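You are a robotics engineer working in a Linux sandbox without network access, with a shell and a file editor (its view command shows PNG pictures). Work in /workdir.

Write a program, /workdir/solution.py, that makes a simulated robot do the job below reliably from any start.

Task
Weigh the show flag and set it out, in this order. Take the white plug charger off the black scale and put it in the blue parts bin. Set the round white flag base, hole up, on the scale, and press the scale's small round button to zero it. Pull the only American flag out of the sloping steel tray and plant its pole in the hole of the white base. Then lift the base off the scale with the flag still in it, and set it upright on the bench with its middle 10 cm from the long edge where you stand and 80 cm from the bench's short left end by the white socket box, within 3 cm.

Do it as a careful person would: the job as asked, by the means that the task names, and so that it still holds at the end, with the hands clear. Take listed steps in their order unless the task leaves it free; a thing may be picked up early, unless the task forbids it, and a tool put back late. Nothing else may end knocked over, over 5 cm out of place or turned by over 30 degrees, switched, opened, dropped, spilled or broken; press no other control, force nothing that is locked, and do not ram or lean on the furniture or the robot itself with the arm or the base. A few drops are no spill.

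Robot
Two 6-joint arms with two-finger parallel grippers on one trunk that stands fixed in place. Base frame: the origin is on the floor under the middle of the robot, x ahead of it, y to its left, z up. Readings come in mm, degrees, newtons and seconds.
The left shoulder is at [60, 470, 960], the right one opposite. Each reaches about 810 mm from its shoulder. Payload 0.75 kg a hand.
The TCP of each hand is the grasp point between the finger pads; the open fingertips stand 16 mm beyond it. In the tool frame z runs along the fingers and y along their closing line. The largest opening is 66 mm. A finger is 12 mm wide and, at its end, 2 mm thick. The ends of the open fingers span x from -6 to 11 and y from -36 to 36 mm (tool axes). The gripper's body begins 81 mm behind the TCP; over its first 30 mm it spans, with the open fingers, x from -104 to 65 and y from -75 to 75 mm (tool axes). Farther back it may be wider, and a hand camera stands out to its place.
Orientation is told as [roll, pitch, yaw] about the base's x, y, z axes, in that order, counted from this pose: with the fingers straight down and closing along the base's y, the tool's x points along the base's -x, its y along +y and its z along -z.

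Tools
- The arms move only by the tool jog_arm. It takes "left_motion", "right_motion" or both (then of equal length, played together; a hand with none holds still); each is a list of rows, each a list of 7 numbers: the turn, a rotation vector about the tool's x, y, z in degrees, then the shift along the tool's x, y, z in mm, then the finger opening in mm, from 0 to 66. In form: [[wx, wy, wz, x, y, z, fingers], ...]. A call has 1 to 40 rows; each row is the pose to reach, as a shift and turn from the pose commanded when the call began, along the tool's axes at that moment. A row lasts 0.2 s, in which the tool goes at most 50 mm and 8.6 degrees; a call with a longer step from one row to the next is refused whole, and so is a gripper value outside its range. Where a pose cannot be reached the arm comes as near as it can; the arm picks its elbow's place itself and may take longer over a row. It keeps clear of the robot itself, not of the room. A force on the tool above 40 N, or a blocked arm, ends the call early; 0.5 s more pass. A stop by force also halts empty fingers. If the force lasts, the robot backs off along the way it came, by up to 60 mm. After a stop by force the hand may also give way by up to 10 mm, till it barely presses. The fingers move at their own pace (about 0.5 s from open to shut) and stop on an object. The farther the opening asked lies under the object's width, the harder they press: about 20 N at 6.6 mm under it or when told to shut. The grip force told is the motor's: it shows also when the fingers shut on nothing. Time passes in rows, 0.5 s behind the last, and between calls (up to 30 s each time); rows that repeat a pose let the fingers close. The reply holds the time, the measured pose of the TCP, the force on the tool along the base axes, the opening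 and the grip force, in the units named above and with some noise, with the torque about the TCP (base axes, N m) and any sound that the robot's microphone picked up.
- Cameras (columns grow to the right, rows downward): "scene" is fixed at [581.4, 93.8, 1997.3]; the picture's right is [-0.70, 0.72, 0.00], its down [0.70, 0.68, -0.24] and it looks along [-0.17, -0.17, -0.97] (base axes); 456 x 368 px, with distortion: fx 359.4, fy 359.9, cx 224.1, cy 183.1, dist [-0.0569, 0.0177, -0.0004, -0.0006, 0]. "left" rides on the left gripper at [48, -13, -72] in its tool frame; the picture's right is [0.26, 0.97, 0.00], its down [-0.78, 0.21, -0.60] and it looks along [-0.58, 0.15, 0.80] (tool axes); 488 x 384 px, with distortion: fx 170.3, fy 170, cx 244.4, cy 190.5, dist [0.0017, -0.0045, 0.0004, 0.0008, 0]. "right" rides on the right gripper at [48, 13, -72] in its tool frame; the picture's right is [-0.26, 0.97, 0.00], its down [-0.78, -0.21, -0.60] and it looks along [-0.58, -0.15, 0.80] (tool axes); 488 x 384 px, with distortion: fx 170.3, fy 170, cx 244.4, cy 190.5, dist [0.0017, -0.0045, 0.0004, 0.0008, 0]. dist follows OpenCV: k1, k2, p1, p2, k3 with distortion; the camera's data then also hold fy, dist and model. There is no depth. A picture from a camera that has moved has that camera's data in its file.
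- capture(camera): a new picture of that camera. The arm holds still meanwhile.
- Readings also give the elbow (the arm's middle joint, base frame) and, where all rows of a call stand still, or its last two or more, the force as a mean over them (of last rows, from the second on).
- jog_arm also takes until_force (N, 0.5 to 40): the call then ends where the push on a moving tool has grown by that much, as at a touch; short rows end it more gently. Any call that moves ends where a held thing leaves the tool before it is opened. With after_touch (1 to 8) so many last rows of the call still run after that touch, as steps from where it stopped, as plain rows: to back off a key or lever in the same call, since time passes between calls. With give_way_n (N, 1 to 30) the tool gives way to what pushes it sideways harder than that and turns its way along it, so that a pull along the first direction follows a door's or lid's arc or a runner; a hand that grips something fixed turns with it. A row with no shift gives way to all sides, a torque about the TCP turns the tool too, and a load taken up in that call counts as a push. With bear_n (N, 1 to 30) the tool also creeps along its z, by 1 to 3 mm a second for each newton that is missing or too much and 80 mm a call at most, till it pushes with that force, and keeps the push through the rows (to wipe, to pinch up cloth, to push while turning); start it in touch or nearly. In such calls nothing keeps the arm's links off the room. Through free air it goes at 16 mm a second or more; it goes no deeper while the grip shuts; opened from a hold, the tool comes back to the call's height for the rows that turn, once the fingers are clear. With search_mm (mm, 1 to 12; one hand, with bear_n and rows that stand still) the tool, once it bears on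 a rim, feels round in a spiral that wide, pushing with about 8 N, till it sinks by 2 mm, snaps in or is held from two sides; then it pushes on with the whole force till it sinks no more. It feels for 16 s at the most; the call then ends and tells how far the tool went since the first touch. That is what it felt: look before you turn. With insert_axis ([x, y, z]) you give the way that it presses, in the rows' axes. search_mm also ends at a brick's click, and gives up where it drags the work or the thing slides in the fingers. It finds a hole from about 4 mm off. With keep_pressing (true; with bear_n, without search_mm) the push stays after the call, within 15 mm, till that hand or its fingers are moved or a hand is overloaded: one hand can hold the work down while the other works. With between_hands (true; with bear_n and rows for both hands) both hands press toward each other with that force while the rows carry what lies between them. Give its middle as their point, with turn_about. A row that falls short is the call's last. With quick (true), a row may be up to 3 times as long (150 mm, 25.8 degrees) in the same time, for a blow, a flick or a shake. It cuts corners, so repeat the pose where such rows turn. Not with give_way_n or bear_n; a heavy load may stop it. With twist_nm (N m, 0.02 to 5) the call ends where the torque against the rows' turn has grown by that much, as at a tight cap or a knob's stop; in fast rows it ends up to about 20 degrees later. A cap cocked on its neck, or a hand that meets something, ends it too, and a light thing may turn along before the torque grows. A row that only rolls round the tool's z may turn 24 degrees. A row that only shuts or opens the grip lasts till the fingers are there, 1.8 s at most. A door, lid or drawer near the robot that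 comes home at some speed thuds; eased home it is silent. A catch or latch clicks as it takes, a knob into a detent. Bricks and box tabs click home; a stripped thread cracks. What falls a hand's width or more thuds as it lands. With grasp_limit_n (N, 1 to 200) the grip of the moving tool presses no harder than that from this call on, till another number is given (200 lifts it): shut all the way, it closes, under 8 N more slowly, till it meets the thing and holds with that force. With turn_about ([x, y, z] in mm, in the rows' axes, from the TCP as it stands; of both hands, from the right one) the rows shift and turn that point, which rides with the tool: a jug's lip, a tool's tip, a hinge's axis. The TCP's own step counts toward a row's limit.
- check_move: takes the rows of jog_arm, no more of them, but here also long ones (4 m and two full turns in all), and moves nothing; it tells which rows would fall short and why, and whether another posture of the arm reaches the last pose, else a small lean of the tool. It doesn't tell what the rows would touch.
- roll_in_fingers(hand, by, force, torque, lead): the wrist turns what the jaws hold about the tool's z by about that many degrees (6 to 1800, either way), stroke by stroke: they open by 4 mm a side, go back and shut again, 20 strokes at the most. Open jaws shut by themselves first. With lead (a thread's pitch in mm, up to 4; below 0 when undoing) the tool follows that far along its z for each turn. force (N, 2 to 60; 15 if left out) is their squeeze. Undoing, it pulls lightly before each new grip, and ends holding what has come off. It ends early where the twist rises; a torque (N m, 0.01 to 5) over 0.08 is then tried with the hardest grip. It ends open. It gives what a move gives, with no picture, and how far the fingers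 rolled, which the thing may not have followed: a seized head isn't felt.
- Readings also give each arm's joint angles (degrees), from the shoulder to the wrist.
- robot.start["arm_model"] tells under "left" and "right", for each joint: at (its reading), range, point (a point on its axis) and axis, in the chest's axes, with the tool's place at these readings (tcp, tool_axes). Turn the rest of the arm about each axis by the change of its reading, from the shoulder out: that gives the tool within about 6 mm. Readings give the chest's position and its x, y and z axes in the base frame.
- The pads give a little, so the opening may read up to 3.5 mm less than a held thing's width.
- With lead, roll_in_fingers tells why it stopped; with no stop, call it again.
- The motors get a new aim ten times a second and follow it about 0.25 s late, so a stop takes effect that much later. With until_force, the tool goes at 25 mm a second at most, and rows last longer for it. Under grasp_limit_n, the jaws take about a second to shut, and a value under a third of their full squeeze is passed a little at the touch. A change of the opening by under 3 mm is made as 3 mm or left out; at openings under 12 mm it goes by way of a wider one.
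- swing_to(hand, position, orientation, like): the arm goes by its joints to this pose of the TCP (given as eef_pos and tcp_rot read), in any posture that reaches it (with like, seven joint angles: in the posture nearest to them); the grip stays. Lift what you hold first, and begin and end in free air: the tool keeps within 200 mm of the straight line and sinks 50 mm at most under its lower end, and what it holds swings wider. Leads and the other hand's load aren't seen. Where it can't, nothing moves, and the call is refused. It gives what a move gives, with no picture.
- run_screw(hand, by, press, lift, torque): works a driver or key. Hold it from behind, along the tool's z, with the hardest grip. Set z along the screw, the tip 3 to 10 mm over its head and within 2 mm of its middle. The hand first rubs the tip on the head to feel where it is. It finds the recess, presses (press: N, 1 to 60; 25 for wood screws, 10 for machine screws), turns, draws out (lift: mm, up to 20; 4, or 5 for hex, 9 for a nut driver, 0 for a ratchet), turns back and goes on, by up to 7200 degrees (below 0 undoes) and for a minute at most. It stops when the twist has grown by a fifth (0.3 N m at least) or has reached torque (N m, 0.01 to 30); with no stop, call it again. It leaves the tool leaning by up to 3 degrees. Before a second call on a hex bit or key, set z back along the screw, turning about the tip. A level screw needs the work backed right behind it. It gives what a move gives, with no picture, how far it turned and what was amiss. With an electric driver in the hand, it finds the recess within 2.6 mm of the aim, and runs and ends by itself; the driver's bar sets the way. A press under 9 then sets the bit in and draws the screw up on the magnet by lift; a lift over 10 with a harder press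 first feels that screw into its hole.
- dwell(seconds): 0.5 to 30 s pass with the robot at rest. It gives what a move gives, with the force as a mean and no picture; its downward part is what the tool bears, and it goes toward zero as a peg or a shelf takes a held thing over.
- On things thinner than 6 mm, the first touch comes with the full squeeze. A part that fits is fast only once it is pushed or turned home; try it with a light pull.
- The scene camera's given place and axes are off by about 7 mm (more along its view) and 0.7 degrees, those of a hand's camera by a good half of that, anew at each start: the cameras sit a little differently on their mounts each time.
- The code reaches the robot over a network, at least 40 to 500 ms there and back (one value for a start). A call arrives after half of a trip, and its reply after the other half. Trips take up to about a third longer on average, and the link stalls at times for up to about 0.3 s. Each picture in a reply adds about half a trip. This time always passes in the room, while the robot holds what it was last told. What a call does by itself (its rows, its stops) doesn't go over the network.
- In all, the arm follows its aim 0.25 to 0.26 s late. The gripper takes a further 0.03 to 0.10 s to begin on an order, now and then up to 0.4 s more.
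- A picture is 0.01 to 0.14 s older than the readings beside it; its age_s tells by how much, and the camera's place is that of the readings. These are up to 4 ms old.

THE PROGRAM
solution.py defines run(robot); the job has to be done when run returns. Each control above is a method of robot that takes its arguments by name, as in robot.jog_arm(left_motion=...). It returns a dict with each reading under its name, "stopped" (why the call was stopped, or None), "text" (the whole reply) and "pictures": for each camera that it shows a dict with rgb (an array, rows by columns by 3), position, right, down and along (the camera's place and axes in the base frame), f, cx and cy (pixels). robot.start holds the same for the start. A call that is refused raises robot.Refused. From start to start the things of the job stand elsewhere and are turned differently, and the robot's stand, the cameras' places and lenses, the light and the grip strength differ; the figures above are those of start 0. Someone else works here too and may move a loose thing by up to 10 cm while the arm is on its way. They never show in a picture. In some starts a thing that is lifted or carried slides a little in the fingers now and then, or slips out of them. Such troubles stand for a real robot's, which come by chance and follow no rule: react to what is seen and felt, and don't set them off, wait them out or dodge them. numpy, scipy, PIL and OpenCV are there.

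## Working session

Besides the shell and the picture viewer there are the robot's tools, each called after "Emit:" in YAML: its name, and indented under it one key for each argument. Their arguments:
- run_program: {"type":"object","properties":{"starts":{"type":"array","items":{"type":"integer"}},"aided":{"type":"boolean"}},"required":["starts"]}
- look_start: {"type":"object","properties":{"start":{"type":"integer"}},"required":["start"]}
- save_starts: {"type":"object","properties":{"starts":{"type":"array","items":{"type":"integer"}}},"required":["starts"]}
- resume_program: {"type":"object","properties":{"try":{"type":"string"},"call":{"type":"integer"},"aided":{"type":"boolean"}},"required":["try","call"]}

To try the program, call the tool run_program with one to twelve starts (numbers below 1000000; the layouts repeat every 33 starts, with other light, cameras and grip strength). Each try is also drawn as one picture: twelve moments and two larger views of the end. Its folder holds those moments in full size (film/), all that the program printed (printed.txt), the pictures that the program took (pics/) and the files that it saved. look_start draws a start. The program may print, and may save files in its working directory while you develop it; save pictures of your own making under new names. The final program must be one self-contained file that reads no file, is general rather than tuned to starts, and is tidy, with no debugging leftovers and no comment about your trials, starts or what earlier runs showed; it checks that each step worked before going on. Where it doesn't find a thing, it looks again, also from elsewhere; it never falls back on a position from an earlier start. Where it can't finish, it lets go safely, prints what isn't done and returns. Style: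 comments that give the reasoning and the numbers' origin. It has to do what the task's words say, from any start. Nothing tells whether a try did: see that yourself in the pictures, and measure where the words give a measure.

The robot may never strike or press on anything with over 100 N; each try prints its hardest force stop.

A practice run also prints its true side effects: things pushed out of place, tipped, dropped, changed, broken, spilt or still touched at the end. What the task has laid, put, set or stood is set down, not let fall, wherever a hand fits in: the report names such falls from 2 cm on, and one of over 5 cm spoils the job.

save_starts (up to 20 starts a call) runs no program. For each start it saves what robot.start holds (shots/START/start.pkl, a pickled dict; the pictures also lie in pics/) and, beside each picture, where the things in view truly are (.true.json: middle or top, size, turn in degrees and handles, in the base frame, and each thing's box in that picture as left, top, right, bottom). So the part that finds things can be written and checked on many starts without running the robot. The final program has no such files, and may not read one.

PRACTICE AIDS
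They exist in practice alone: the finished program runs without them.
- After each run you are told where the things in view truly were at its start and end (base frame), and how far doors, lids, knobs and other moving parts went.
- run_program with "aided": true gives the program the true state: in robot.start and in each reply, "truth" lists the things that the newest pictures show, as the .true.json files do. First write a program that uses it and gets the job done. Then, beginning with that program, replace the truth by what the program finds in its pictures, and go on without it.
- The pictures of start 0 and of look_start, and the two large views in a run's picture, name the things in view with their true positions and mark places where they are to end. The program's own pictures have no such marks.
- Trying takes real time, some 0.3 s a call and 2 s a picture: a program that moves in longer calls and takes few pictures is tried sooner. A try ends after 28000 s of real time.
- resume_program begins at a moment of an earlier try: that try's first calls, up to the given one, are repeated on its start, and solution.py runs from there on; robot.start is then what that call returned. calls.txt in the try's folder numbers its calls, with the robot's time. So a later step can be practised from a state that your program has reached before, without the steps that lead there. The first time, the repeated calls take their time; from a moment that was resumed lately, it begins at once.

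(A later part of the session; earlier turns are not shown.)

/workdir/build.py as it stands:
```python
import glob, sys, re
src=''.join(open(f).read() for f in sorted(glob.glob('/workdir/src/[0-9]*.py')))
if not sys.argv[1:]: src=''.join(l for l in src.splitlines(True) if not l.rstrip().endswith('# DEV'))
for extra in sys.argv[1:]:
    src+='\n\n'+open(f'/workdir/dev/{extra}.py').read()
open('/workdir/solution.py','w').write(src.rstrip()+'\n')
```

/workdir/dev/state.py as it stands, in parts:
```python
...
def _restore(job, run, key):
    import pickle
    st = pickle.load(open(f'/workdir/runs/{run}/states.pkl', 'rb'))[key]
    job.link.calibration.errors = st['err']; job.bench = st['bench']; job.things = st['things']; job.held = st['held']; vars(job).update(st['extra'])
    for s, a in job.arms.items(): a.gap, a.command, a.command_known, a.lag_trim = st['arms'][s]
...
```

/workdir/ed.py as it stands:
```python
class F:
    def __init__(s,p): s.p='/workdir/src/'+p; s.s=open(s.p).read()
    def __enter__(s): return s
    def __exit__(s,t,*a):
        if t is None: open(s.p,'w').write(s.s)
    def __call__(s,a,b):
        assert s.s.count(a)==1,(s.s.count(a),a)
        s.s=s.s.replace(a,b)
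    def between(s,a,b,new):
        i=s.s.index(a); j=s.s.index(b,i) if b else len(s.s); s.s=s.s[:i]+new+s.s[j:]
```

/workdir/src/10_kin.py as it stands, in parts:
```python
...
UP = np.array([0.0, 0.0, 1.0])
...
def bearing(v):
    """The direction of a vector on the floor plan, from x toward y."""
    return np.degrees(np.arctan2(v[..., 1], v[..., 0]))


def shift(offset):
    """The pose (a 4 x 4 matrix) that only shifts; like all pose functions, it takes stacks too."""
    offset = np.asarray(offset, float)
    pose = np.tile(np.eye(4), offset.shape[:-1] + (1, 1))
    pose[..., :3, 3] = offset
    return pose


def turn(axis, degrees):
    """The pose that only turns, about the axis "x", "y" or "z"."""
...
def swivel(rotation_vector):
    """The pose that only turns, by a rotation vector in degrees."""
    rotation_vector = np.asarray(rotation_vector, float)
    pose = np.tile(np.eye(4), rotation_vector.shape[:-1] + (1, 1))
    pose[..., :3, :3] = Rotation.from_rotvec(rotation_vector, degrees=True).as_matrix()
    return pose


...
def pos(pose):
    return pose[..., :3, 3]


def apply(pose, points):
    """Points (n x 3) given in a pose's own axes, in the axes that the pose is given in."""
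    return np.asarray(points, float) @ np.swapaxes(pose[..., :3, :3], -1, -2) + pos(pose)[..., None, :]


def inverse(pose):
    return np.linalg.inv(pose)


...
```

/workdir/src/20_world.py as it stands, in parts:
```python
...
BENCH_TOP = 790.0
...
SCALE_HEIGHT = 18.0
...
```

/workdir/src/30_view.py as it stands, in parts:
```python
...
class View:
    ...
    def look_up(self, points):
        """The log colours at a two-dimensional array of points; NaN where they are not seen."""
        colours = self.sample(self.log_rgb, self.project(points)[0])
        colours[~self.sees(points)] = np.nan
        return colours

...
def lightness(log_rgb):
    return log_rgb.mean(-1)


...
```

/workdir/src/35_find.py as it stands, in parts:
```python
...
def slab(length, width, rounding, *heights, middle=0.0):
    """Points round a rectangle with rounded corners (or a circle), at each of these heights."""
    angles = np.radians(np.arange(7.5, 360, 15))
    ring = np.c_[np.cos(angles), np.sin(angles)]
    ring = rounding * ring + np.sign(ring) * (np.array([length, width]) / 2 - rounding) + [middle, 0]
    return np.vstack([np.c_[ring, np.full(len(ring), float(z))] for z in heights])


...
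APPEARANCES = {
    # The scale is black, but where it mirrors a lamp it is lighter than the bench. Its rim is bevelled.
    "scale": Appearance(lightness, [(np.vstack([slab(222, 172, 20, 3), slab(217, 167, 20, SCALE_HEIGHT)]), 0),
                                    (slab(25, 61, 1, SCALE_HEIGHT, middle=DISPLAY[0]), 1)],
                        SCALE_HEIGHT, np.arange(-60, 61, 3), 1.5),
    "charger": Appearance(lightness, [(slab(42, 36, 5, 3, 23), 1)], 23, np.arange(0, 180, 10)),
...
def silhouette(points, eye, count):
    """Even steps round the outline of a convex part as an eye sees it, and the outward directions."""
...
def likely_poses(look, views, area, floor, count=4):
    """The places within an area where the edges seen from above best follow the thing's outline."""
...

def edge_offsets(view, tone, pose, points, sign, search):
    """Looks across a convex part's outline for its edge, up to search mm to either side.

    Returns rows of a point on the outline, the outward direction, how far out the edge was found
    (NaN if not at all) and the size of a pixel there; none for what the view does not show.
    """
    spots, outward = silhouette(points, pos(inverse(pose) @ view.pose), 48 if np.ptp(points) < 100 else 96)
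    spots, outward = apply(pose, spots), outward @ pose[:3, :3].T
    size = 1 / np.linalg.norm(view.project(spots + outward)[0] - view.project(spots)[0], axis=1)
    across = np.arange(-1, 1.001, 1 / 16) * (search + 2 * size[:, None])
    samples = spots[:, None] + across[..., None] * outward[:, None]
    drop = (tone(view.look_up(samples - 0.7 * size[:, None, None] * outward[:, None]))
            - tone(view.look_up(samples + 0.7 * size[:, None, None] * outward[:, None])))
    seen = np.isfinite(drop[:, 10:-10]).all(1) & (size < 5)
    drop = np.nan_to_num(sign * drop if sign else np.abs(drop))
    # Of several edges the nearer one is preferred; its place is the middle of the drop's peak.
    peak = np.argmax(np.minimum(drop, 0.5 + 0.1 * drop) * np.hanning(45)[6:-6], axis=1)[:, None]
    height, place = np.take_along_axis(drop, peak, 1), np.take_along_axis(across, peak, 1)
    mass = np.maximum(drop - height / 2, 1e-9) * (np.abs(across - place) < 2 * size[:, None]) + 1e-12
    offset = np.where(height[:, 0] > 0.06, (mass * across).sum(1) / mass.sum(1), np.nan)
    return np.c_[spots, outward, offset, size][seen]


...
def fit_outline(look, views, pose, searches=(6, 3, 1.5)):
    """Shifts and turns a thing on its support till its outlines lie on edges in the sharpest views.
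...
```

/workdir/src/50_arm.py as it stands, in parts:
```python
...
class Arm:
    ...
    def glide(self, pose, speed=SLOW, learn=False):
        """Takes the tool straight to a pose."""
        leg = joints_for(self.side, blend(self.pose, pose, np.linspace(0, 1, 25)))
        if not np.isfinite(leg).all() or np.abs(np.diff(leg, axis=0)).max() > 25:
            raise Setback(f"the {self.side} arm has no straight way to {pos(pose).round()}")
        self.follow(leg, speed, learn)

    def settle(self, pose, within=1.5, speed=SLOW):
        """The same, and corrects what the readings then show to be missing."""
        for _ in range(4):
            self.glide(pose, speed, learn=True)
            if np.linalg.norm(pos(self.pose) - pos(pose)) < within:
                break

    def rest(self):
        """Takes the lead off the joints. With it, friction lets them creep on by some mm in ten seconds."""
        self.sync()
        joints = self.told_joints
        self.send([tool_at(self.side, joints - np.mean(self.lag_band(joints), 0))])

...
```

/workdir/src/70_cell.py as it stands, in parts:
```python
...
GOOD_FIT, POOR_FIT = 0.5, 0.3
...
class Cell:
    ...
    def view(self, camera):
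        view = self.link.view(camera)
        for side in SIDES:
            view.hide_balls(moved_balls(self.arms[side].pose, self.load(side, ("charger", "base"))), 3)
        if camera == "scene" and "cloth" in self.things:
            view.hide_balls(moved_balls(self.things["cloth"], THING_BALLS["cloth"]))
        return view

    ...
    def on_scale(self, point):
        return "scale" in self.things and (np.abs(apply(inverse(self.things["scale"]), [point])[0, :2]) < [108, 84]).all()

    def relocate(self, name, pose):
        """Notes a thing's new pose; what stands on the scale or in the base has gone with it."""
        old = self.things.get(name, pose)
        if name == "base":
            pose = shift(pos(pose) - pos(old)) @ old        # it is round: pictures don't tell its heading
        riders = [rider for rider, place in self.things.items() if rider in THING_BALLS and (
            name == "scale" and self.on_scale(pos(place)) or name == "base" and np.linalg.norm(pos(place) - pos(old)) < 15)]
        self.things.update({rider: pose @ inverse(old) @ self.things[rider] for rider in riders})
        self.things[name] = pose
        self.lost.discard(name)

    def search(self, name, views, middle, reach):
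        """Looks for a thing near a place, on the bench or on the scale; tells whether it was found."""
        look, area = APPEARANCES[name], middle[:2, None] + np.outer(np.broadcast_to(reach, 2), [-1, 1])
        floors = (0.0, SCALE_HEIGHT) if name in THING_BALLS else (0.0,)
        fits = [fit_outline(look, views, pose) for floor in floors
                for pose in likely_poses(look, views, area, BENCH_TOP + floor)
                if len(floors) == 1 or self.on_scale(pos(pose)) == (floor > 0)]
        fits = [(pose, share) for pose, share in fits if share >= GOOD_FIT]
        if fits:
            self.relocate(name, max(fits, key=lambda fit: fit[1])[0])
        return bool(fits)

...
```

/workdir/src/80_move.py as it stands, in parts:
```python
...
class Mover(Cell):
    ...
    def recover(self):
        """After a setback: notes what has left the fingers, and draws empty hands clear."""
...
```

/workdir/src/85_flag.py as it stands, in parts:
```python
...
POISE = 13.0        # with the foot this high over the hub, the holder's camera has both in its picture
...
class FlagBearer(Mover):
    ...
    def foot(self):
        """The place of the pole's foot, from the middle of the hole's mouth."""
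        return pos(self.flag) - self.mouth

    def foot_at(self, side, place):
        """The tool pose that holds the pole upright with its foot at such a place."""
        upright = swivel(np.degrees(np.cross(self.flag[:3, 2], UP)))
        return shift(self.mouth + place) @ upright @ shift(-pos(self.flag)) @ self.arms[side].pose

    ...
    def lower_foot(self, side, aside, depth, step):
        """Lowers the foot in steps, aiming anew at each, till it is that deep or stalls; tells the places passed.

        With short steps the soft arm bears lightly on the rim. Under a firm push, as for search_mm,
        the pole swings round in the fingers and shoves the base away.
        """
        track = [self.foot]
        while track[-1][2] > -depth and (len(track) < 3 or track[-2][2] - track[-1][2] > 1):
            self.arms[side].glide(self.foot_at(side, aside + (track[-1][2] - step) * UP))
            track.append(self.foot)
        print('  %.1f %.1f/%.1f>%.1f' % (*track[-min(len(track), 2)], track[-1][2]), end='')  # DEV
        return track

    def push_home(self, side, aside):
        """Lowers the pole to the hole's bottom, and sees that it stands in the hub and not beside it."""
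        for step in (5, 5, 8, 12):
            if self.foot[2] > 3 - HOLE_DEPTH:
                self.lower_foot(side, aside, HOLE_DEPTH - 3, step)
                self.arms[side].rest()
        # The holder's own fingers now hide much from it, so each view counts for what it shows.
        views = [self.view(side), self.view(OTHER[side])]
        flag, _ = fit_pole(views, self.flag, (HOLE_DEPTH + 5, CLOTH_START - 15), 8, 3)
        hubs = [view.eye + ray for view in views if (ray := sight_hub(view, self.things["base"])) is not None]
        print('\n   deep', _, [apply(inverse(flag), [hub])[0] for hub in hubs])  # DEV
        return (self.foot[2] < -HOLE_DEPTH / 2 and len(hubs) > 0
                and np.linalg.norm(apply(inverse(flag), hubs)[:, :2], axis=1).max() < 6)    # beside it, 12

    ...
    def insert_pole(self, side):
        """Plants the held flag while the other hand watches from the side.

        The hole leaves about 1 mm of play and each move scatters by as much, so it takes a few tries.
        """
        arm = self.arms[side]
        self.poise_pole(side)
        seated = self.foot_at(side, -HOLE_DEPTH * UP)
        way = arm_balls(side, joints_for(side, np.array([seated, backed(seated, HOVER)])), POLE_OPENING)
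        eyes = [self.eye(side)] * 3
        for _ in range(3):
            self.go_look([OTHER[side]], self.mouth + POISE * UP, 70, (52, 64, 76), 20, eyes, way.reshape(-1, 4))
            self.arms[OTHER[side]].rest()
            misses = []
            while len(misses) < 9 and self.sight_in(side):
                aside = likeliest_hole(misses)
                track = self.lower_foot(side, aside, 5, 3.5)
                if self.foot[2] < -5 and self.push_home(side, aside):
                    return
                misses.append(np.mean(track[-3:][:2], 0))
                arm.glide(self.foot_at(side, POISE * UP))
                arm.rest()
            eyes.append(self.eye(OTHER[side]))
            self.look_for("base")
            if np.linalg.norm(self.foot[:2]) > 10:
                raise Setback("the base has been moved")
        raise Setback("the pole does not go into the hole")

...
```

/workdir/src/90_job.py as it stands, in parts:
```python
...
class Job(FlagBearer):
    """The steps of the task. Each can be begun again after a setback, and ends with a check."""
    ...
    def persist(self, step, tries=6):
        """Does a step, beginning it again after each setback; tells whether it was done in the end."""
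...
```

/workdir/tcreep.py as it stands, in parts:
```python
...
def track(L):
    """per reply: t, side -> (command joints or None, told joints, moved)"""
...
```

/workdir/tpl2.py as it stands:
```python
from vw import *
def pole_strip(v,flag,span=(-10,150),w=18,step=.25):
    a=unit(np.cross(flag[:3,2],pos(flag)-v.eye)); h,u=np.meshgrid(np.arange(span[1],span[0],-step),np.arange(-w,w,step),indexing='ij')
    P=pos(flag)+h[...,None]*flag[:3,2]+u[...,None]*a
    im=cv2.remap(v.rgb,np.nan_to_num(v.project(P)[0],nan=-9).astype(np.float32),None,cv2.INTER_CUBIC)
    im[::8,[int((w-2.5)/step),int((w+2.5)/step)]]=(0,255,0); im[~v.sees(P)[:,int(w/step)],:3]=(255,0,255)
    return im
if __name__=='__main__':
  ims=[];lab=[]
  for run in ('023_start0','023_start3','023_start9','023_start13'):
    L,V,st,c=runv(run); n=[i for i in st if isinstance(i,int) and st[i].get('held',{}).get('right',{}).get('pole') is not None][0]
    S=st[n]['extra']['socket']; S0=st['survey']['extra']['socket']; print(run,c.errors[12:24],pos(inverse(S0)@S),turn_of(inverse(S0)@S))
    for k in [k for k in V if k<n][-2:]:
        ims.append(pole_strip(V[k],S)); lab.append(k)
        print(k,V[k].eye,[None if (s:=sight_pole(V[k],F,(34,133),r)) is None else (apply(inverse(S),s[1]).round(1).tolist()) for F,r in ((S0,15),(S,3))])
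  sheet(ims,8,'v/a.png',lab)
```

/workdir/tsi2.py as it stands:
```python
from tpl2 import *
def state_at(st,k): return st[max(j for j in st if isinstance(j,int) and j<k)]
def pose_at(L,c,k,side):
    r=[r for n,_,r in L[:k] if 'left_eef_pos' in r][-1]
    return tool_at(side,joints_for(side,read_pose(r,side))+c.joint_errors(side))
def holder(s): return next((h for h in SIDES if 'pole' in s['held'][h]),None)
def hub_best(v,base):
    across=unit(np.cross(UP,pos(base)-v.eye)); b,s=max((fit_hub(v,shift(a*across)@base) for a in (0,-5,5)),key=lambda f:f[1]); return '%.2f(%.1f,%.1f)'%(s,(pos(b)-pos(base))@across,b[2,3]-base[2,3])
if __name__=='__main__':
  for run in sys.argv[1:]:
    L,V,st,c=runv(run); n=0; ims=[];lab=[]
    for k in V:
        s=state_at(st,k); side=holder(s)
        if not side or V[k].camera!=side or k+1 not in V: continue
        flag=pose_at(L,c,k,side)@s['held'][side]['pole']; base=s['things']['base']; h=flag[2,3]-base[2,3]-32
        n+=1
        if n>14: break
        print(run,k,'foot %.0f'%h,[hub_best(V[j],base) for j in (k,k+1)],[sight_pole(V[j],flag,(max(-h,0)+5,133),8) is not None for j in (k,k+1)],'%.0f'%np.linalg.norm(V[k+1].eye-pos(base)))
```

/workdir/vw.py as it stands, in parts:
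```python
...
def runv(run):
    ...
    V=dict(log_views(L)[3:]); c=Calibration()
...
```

View /workdir/v/a.png

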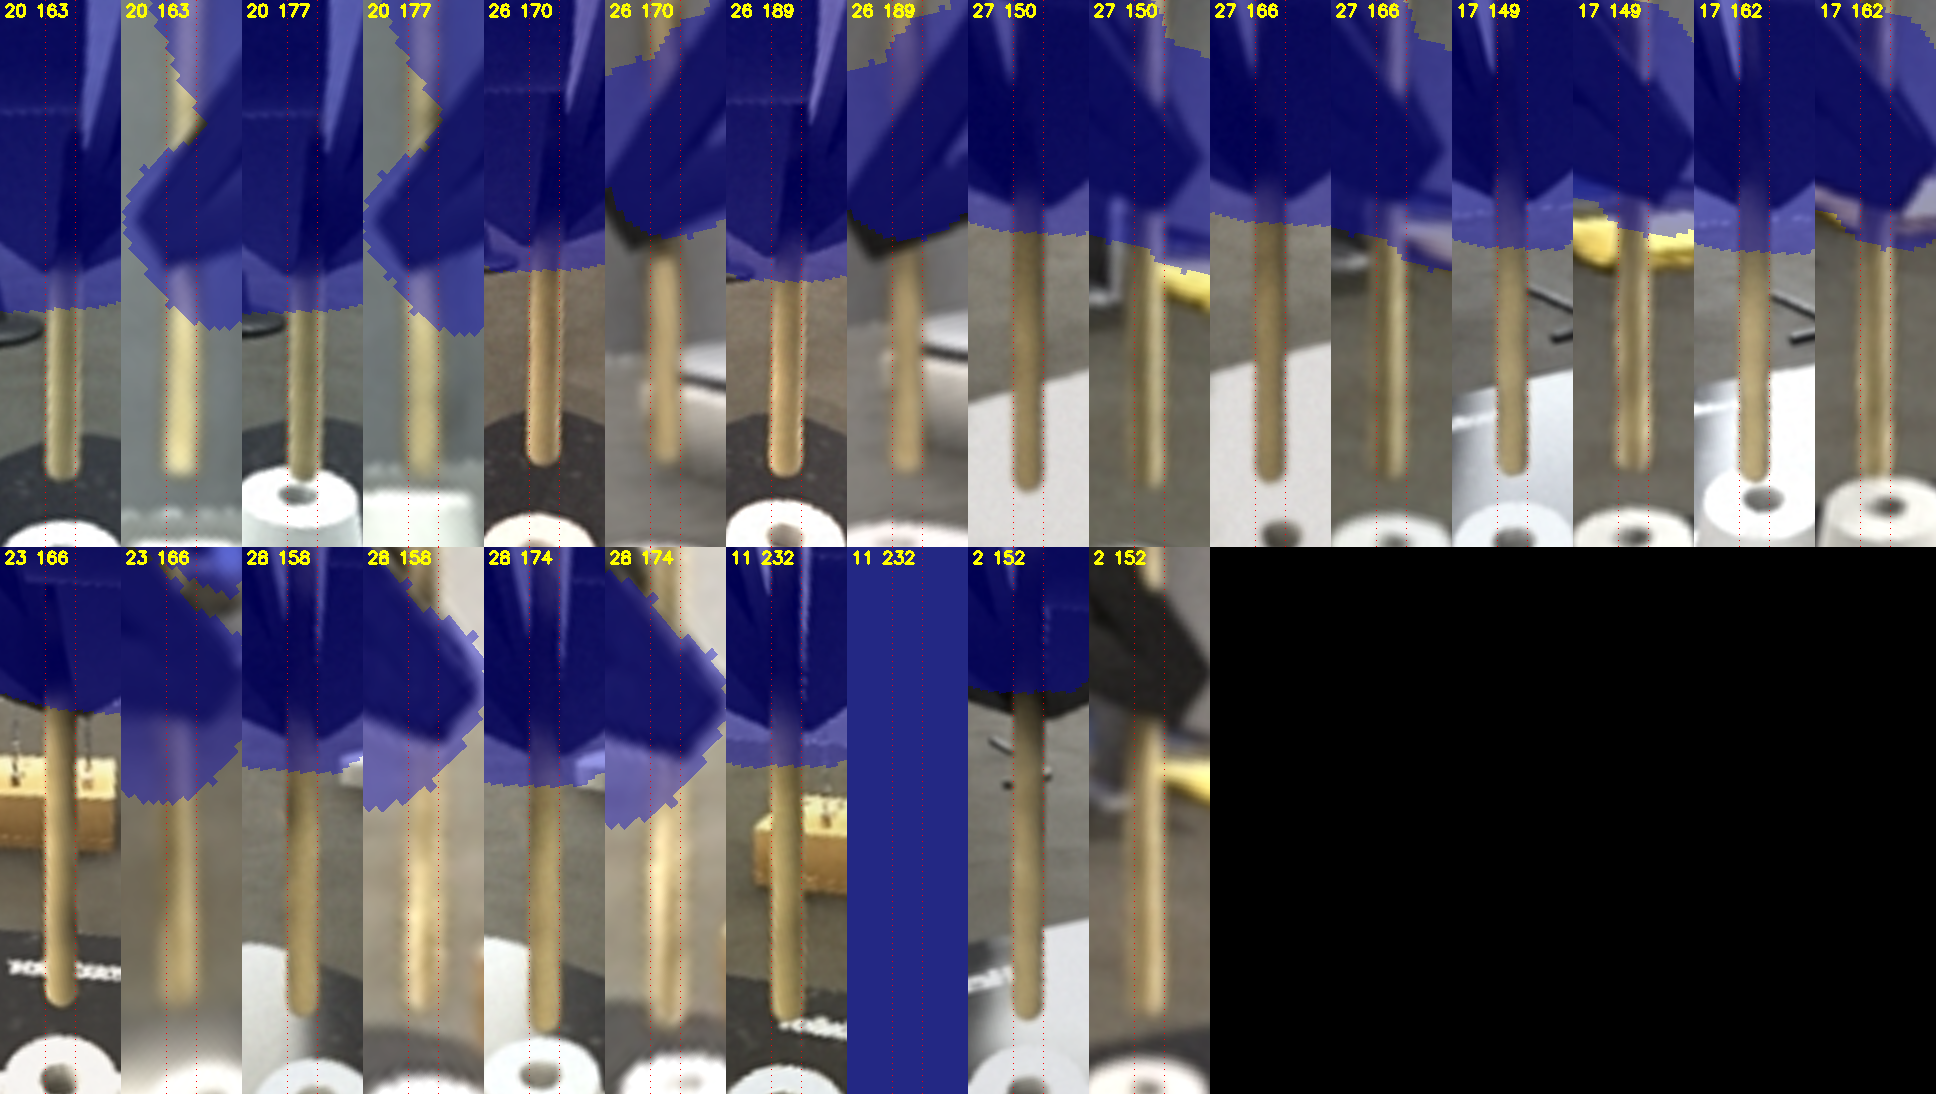

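```bash
cd /workdir && export OMP_NUM_THREADS=1 && python - <<'E'
from ed import F
with F('85_flag.py') as r:
    r.between("        track = [self.foot]\n","        print('  %.1f %.1f/%.1f>%.1f'",'''        track, stalls = [self.foot], 0
        # Above the rim, and at the first step, a stall is only the joints' friction.
        while track[-1][2] > -depth and stalls < (1 if len(track) > 2 and track[-1][2] < 3 else 3):
            height = track[-1][2] - step
            self.arms[side].glide(self.foot_at(side, aside + height * UP), learn=height > 1)
            track.append(self.foot)
            stalls = stalls + 1 if track[-2][2] - track[-1][2] < 1 else 0
''')
    r("""                arm.glide(self.foot_at(side, POISE * UP))
                arm.rest()""","""                arm.glide(self.foot_at(side, POISE * UP))
                if self.foot[2] < POISE / 2:
                    arm.settle(self.foot_at(side, POISE * UP), 4)
                arm.rest()""")
    r("""        # The holder's own fingers now hide much from it, so each view counts for what it shows.
""","""        # The holder's own fingers now hide most of the pole from it, so each view counts for what it shows.
""")
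with F('35_find.py') as r:
    r("def edge_offsets(",'''def likely_leans(views, scale, count=3):
    """The same for a base that has been dropped, and rests aslant with its disc across the scale's edge."""
    edge, outward = silhouette(slab(217, 167, 20, SCALE_HEIGHT), 5000 * UP, 180)
    poses = np.vstack([scale @ shift(edge) @ swivel(np.degrees(np.arcsin(SCALE_HEIGHT / slope)) * np.cross(UP, outward))
                       @ shift((slope - 35.5) * outward) for slope in range(36, 72, 3)])
    inner, outer = (apply(poses, slab(width, width, width / 2, 4.5)) for width in (65, 79))
    steps = np.array([lightness(view.look_up(inner) - view.look_up(outer)) for view in views])
    return list(poses[np.argsort(-np.nan_to_num(np.clip(steps, 0, 0.5)).sum((0, 2)))[:count]])


def edge_offsets(''')
with F('70_cell.py') as r:
    r("""            pose = shift(pos(pose) - pos(old)) @ old        # it is round: pictures don't tell its heading
""","""            pose = pose @ turn("z", bearing((inverse(pose) @ old)[:3, 0]))      # pictures don't tell its heading
""")
    r("""        fits = [fit_outline(look, views, pose) for floor in floors
                for pose in likely_poses(look, views, area, BENCH_TOP + floor)
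                if len(floors) == 1 or self.on_scale(pos(pose)) == (floor > 0)]
        fits = [(pose, share) for pose, share in fits if share >= GOOD_FIT]
""","""        guesses = [pose for floor in floors for pose in likely_poses(look, views, area, BENCH_TOP + floor)
                   if len(floors) == 1 or self.on_scale(pos(pose)) == (floor > 0)]
        if name == "base" and name in self.lost:
            guesses += likely_leans(views, self.things["scale"])
        fits = [fit for guess in guesses if (fit := fit_outline(look, views, guess))[1] >= GOOD_FIT]
""")
E
python - <<'E'
from tsi2 import *
L,V,st,c=runv('027_start17')
s=state_at(st,216); scale=s['things']['scale']; look=APPEARANCES['base']
for ks in ((217,221),(217,221,224),(217,221,224,226),(231,233),(236,238),(215,)):
    views=[V[k] for k in ks]; out=[]
    t=time.time()
    for g in likely_leans(views,scale):
        p,sh=fit_outline(look,views,g); out.append('%s %.0f° %.2f'%(pos(p@shift(16*UP)).round(0),np.degrees(np.arccos(p[2,2])),sh))
    lv=[fit_outline(look,views,p)[1] for fl in (0,18) for p in likely_poses(look,views,np.array([[430,690],[-190,70]]),790+fl)]
    print(ks,out,'level %.2f'%np.nanmax(lv),'%.1f'%(time.time()-t))
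E
```

```text
(217, 221) ['[561. -62. 816.] 17° 0.68', '[561. -61. 816.] 17° 0.69', '[561. -62. 816.] 17° 0.69'] level 0.31 0.1
(217, 221, 224) ['[561. -64. 816.] 17° 0.35', '[561. -65. 816.] 17° 0.44', '[561. -65. 816.] 17° 0.46'] level 0.28 0.2
(217, 221, 224, 226) ['[561. -62. 816.] 17° 0.49', '[561. -64. 816.] 17° 0.42', '[561. -64. 816.] 17° 0.42'] level 0.27 0.2
(231, 233) ['[561. -62. 816.] 17° 0.74', '[561. -62. 816.] 17° 0.73', '[562. -63. 816.] 17° 0.49'] level 0.32 0.1
(236, 238) ['[561. -64. 816.] 17° 0.65', '[561. -64. 816.] 17° 0.64', '[561. -64. 816.] 17° 0.65'] level 0.40 0.1
(215,) ['[562. -64. 816.] 17° 1.00', '[562. -64. 816.] 17° 1.00', '[562. -64. 816.] 17° 1.00'] level 1.00 0.1
```

```bash
cd /workdir && cat > dev/t10.py <<'E'
def run(robot):
    job = Job(robot); _restore(job, '027_start17', 209)
    for a in job.arms.values(): a.command_known = False
    job.recover()
    print(job.persist(job.set_out), job.persist(job.clear_hands))
E
python build.py state t10 log
```

```text
(no output)
```

Emit:
resume_program:
  try: "027_start17"
  call: 210
  aided: true

```text
start 17: the program ran to its end; ended at 530 s after 31 calls; force stops 0; side effects: none; picture: runs/028_start17/film.png
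truly, at the start (base frame, mm): plug charger middle [598.0, 70.0, 820.0], turned 90.0 degrees; parts bin middle [455.0, 221.0, 822.0], turned 103.0 degrees; flag desk stand middle [617.0, -126.0, 806.0], turned -108.0 degrees; kitchen scale pan top [626.0, 50.0, 808.0], turned -90.0 degrees; kitchen scale tare button middle [522.0, -5.0, 809.0], slid to -0.0 (shut 0.0, open 2.0); small american flag middle [589.0, -430.0, 1082.0], turned -57.0 degrees; white stand's hole top [617.0, -126.0, 797.0], turned -108.0 degrees; demo bench top [760.0, 10.0, 790.0], turned 90.0 degrees; degreaser spray trigger middle [447.0, 634.0, 1015.0], turned to -0.0 degrees (shut 0.0, open 20.0); degreaser spray middle [460.0, 600.0, 925.0], turned -70.0 degrees; sponge bowl middle [460.0, 425.0, 815.0], turned 90.0 degrees; washer middle [426.0, 237.0, 795.0], turned -167.0 degrees
truly, at the end (base frame, mm): plug charger middle [445.0, 228.0, 812.0], turned 175.0 degrees; parts bin middle [454.0, 224.0, 822.0], turned 102.0 degrees; flag desk stand middle [493.0, -106.0, 806.0], turned -113.0 degrees; kitchen scale pan top [626.0, 50.0, 808.0], turned -90.0 degrees; kitchen scale tare button middle [522.0, -5.0, 809.0], slid to -0.0 (shut 0.0, open 2.0); small american flag middle [496.0, -112.0, 937.0], turned 3.0 degrees; white stand's hole top [493.0, -106.0, 797.0], turned -113.0 degrees; demo bench top [760.0, 10.0, 790.0], turned 90.0 degrees
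truly, parts that move: kitchen scale tare button slides from 0 (shut) to 2 (open) mm: -0 at the start, -0 to 2 on the way, -0 at the end; degreaser spray trigger turns from 0 (shut) to 20 (open) degrees: -0 at the start, -0 to -0 on the way, -0 at the end; turntable plate turns from 0 (shut) to 360 (open) degrees: 0.3 at the start, 0.3 to 0.3 on the way, 0.3 at the end
   look_for base
goal miss [ 9.01 -0.79  0.  ]
True True
calls 31 pics 6 cpu 1
```

```bash
cd /workdir && python build.py state log && grep -c "" solution.py && grep -n "likely_leans" src/*.py
```

```text
2193
src/35_find.py:81:def likely_leans(views, scale, count=3):
src/70_cell.py:207:            guesses += likely_leans(views, self.things["scale"])
```

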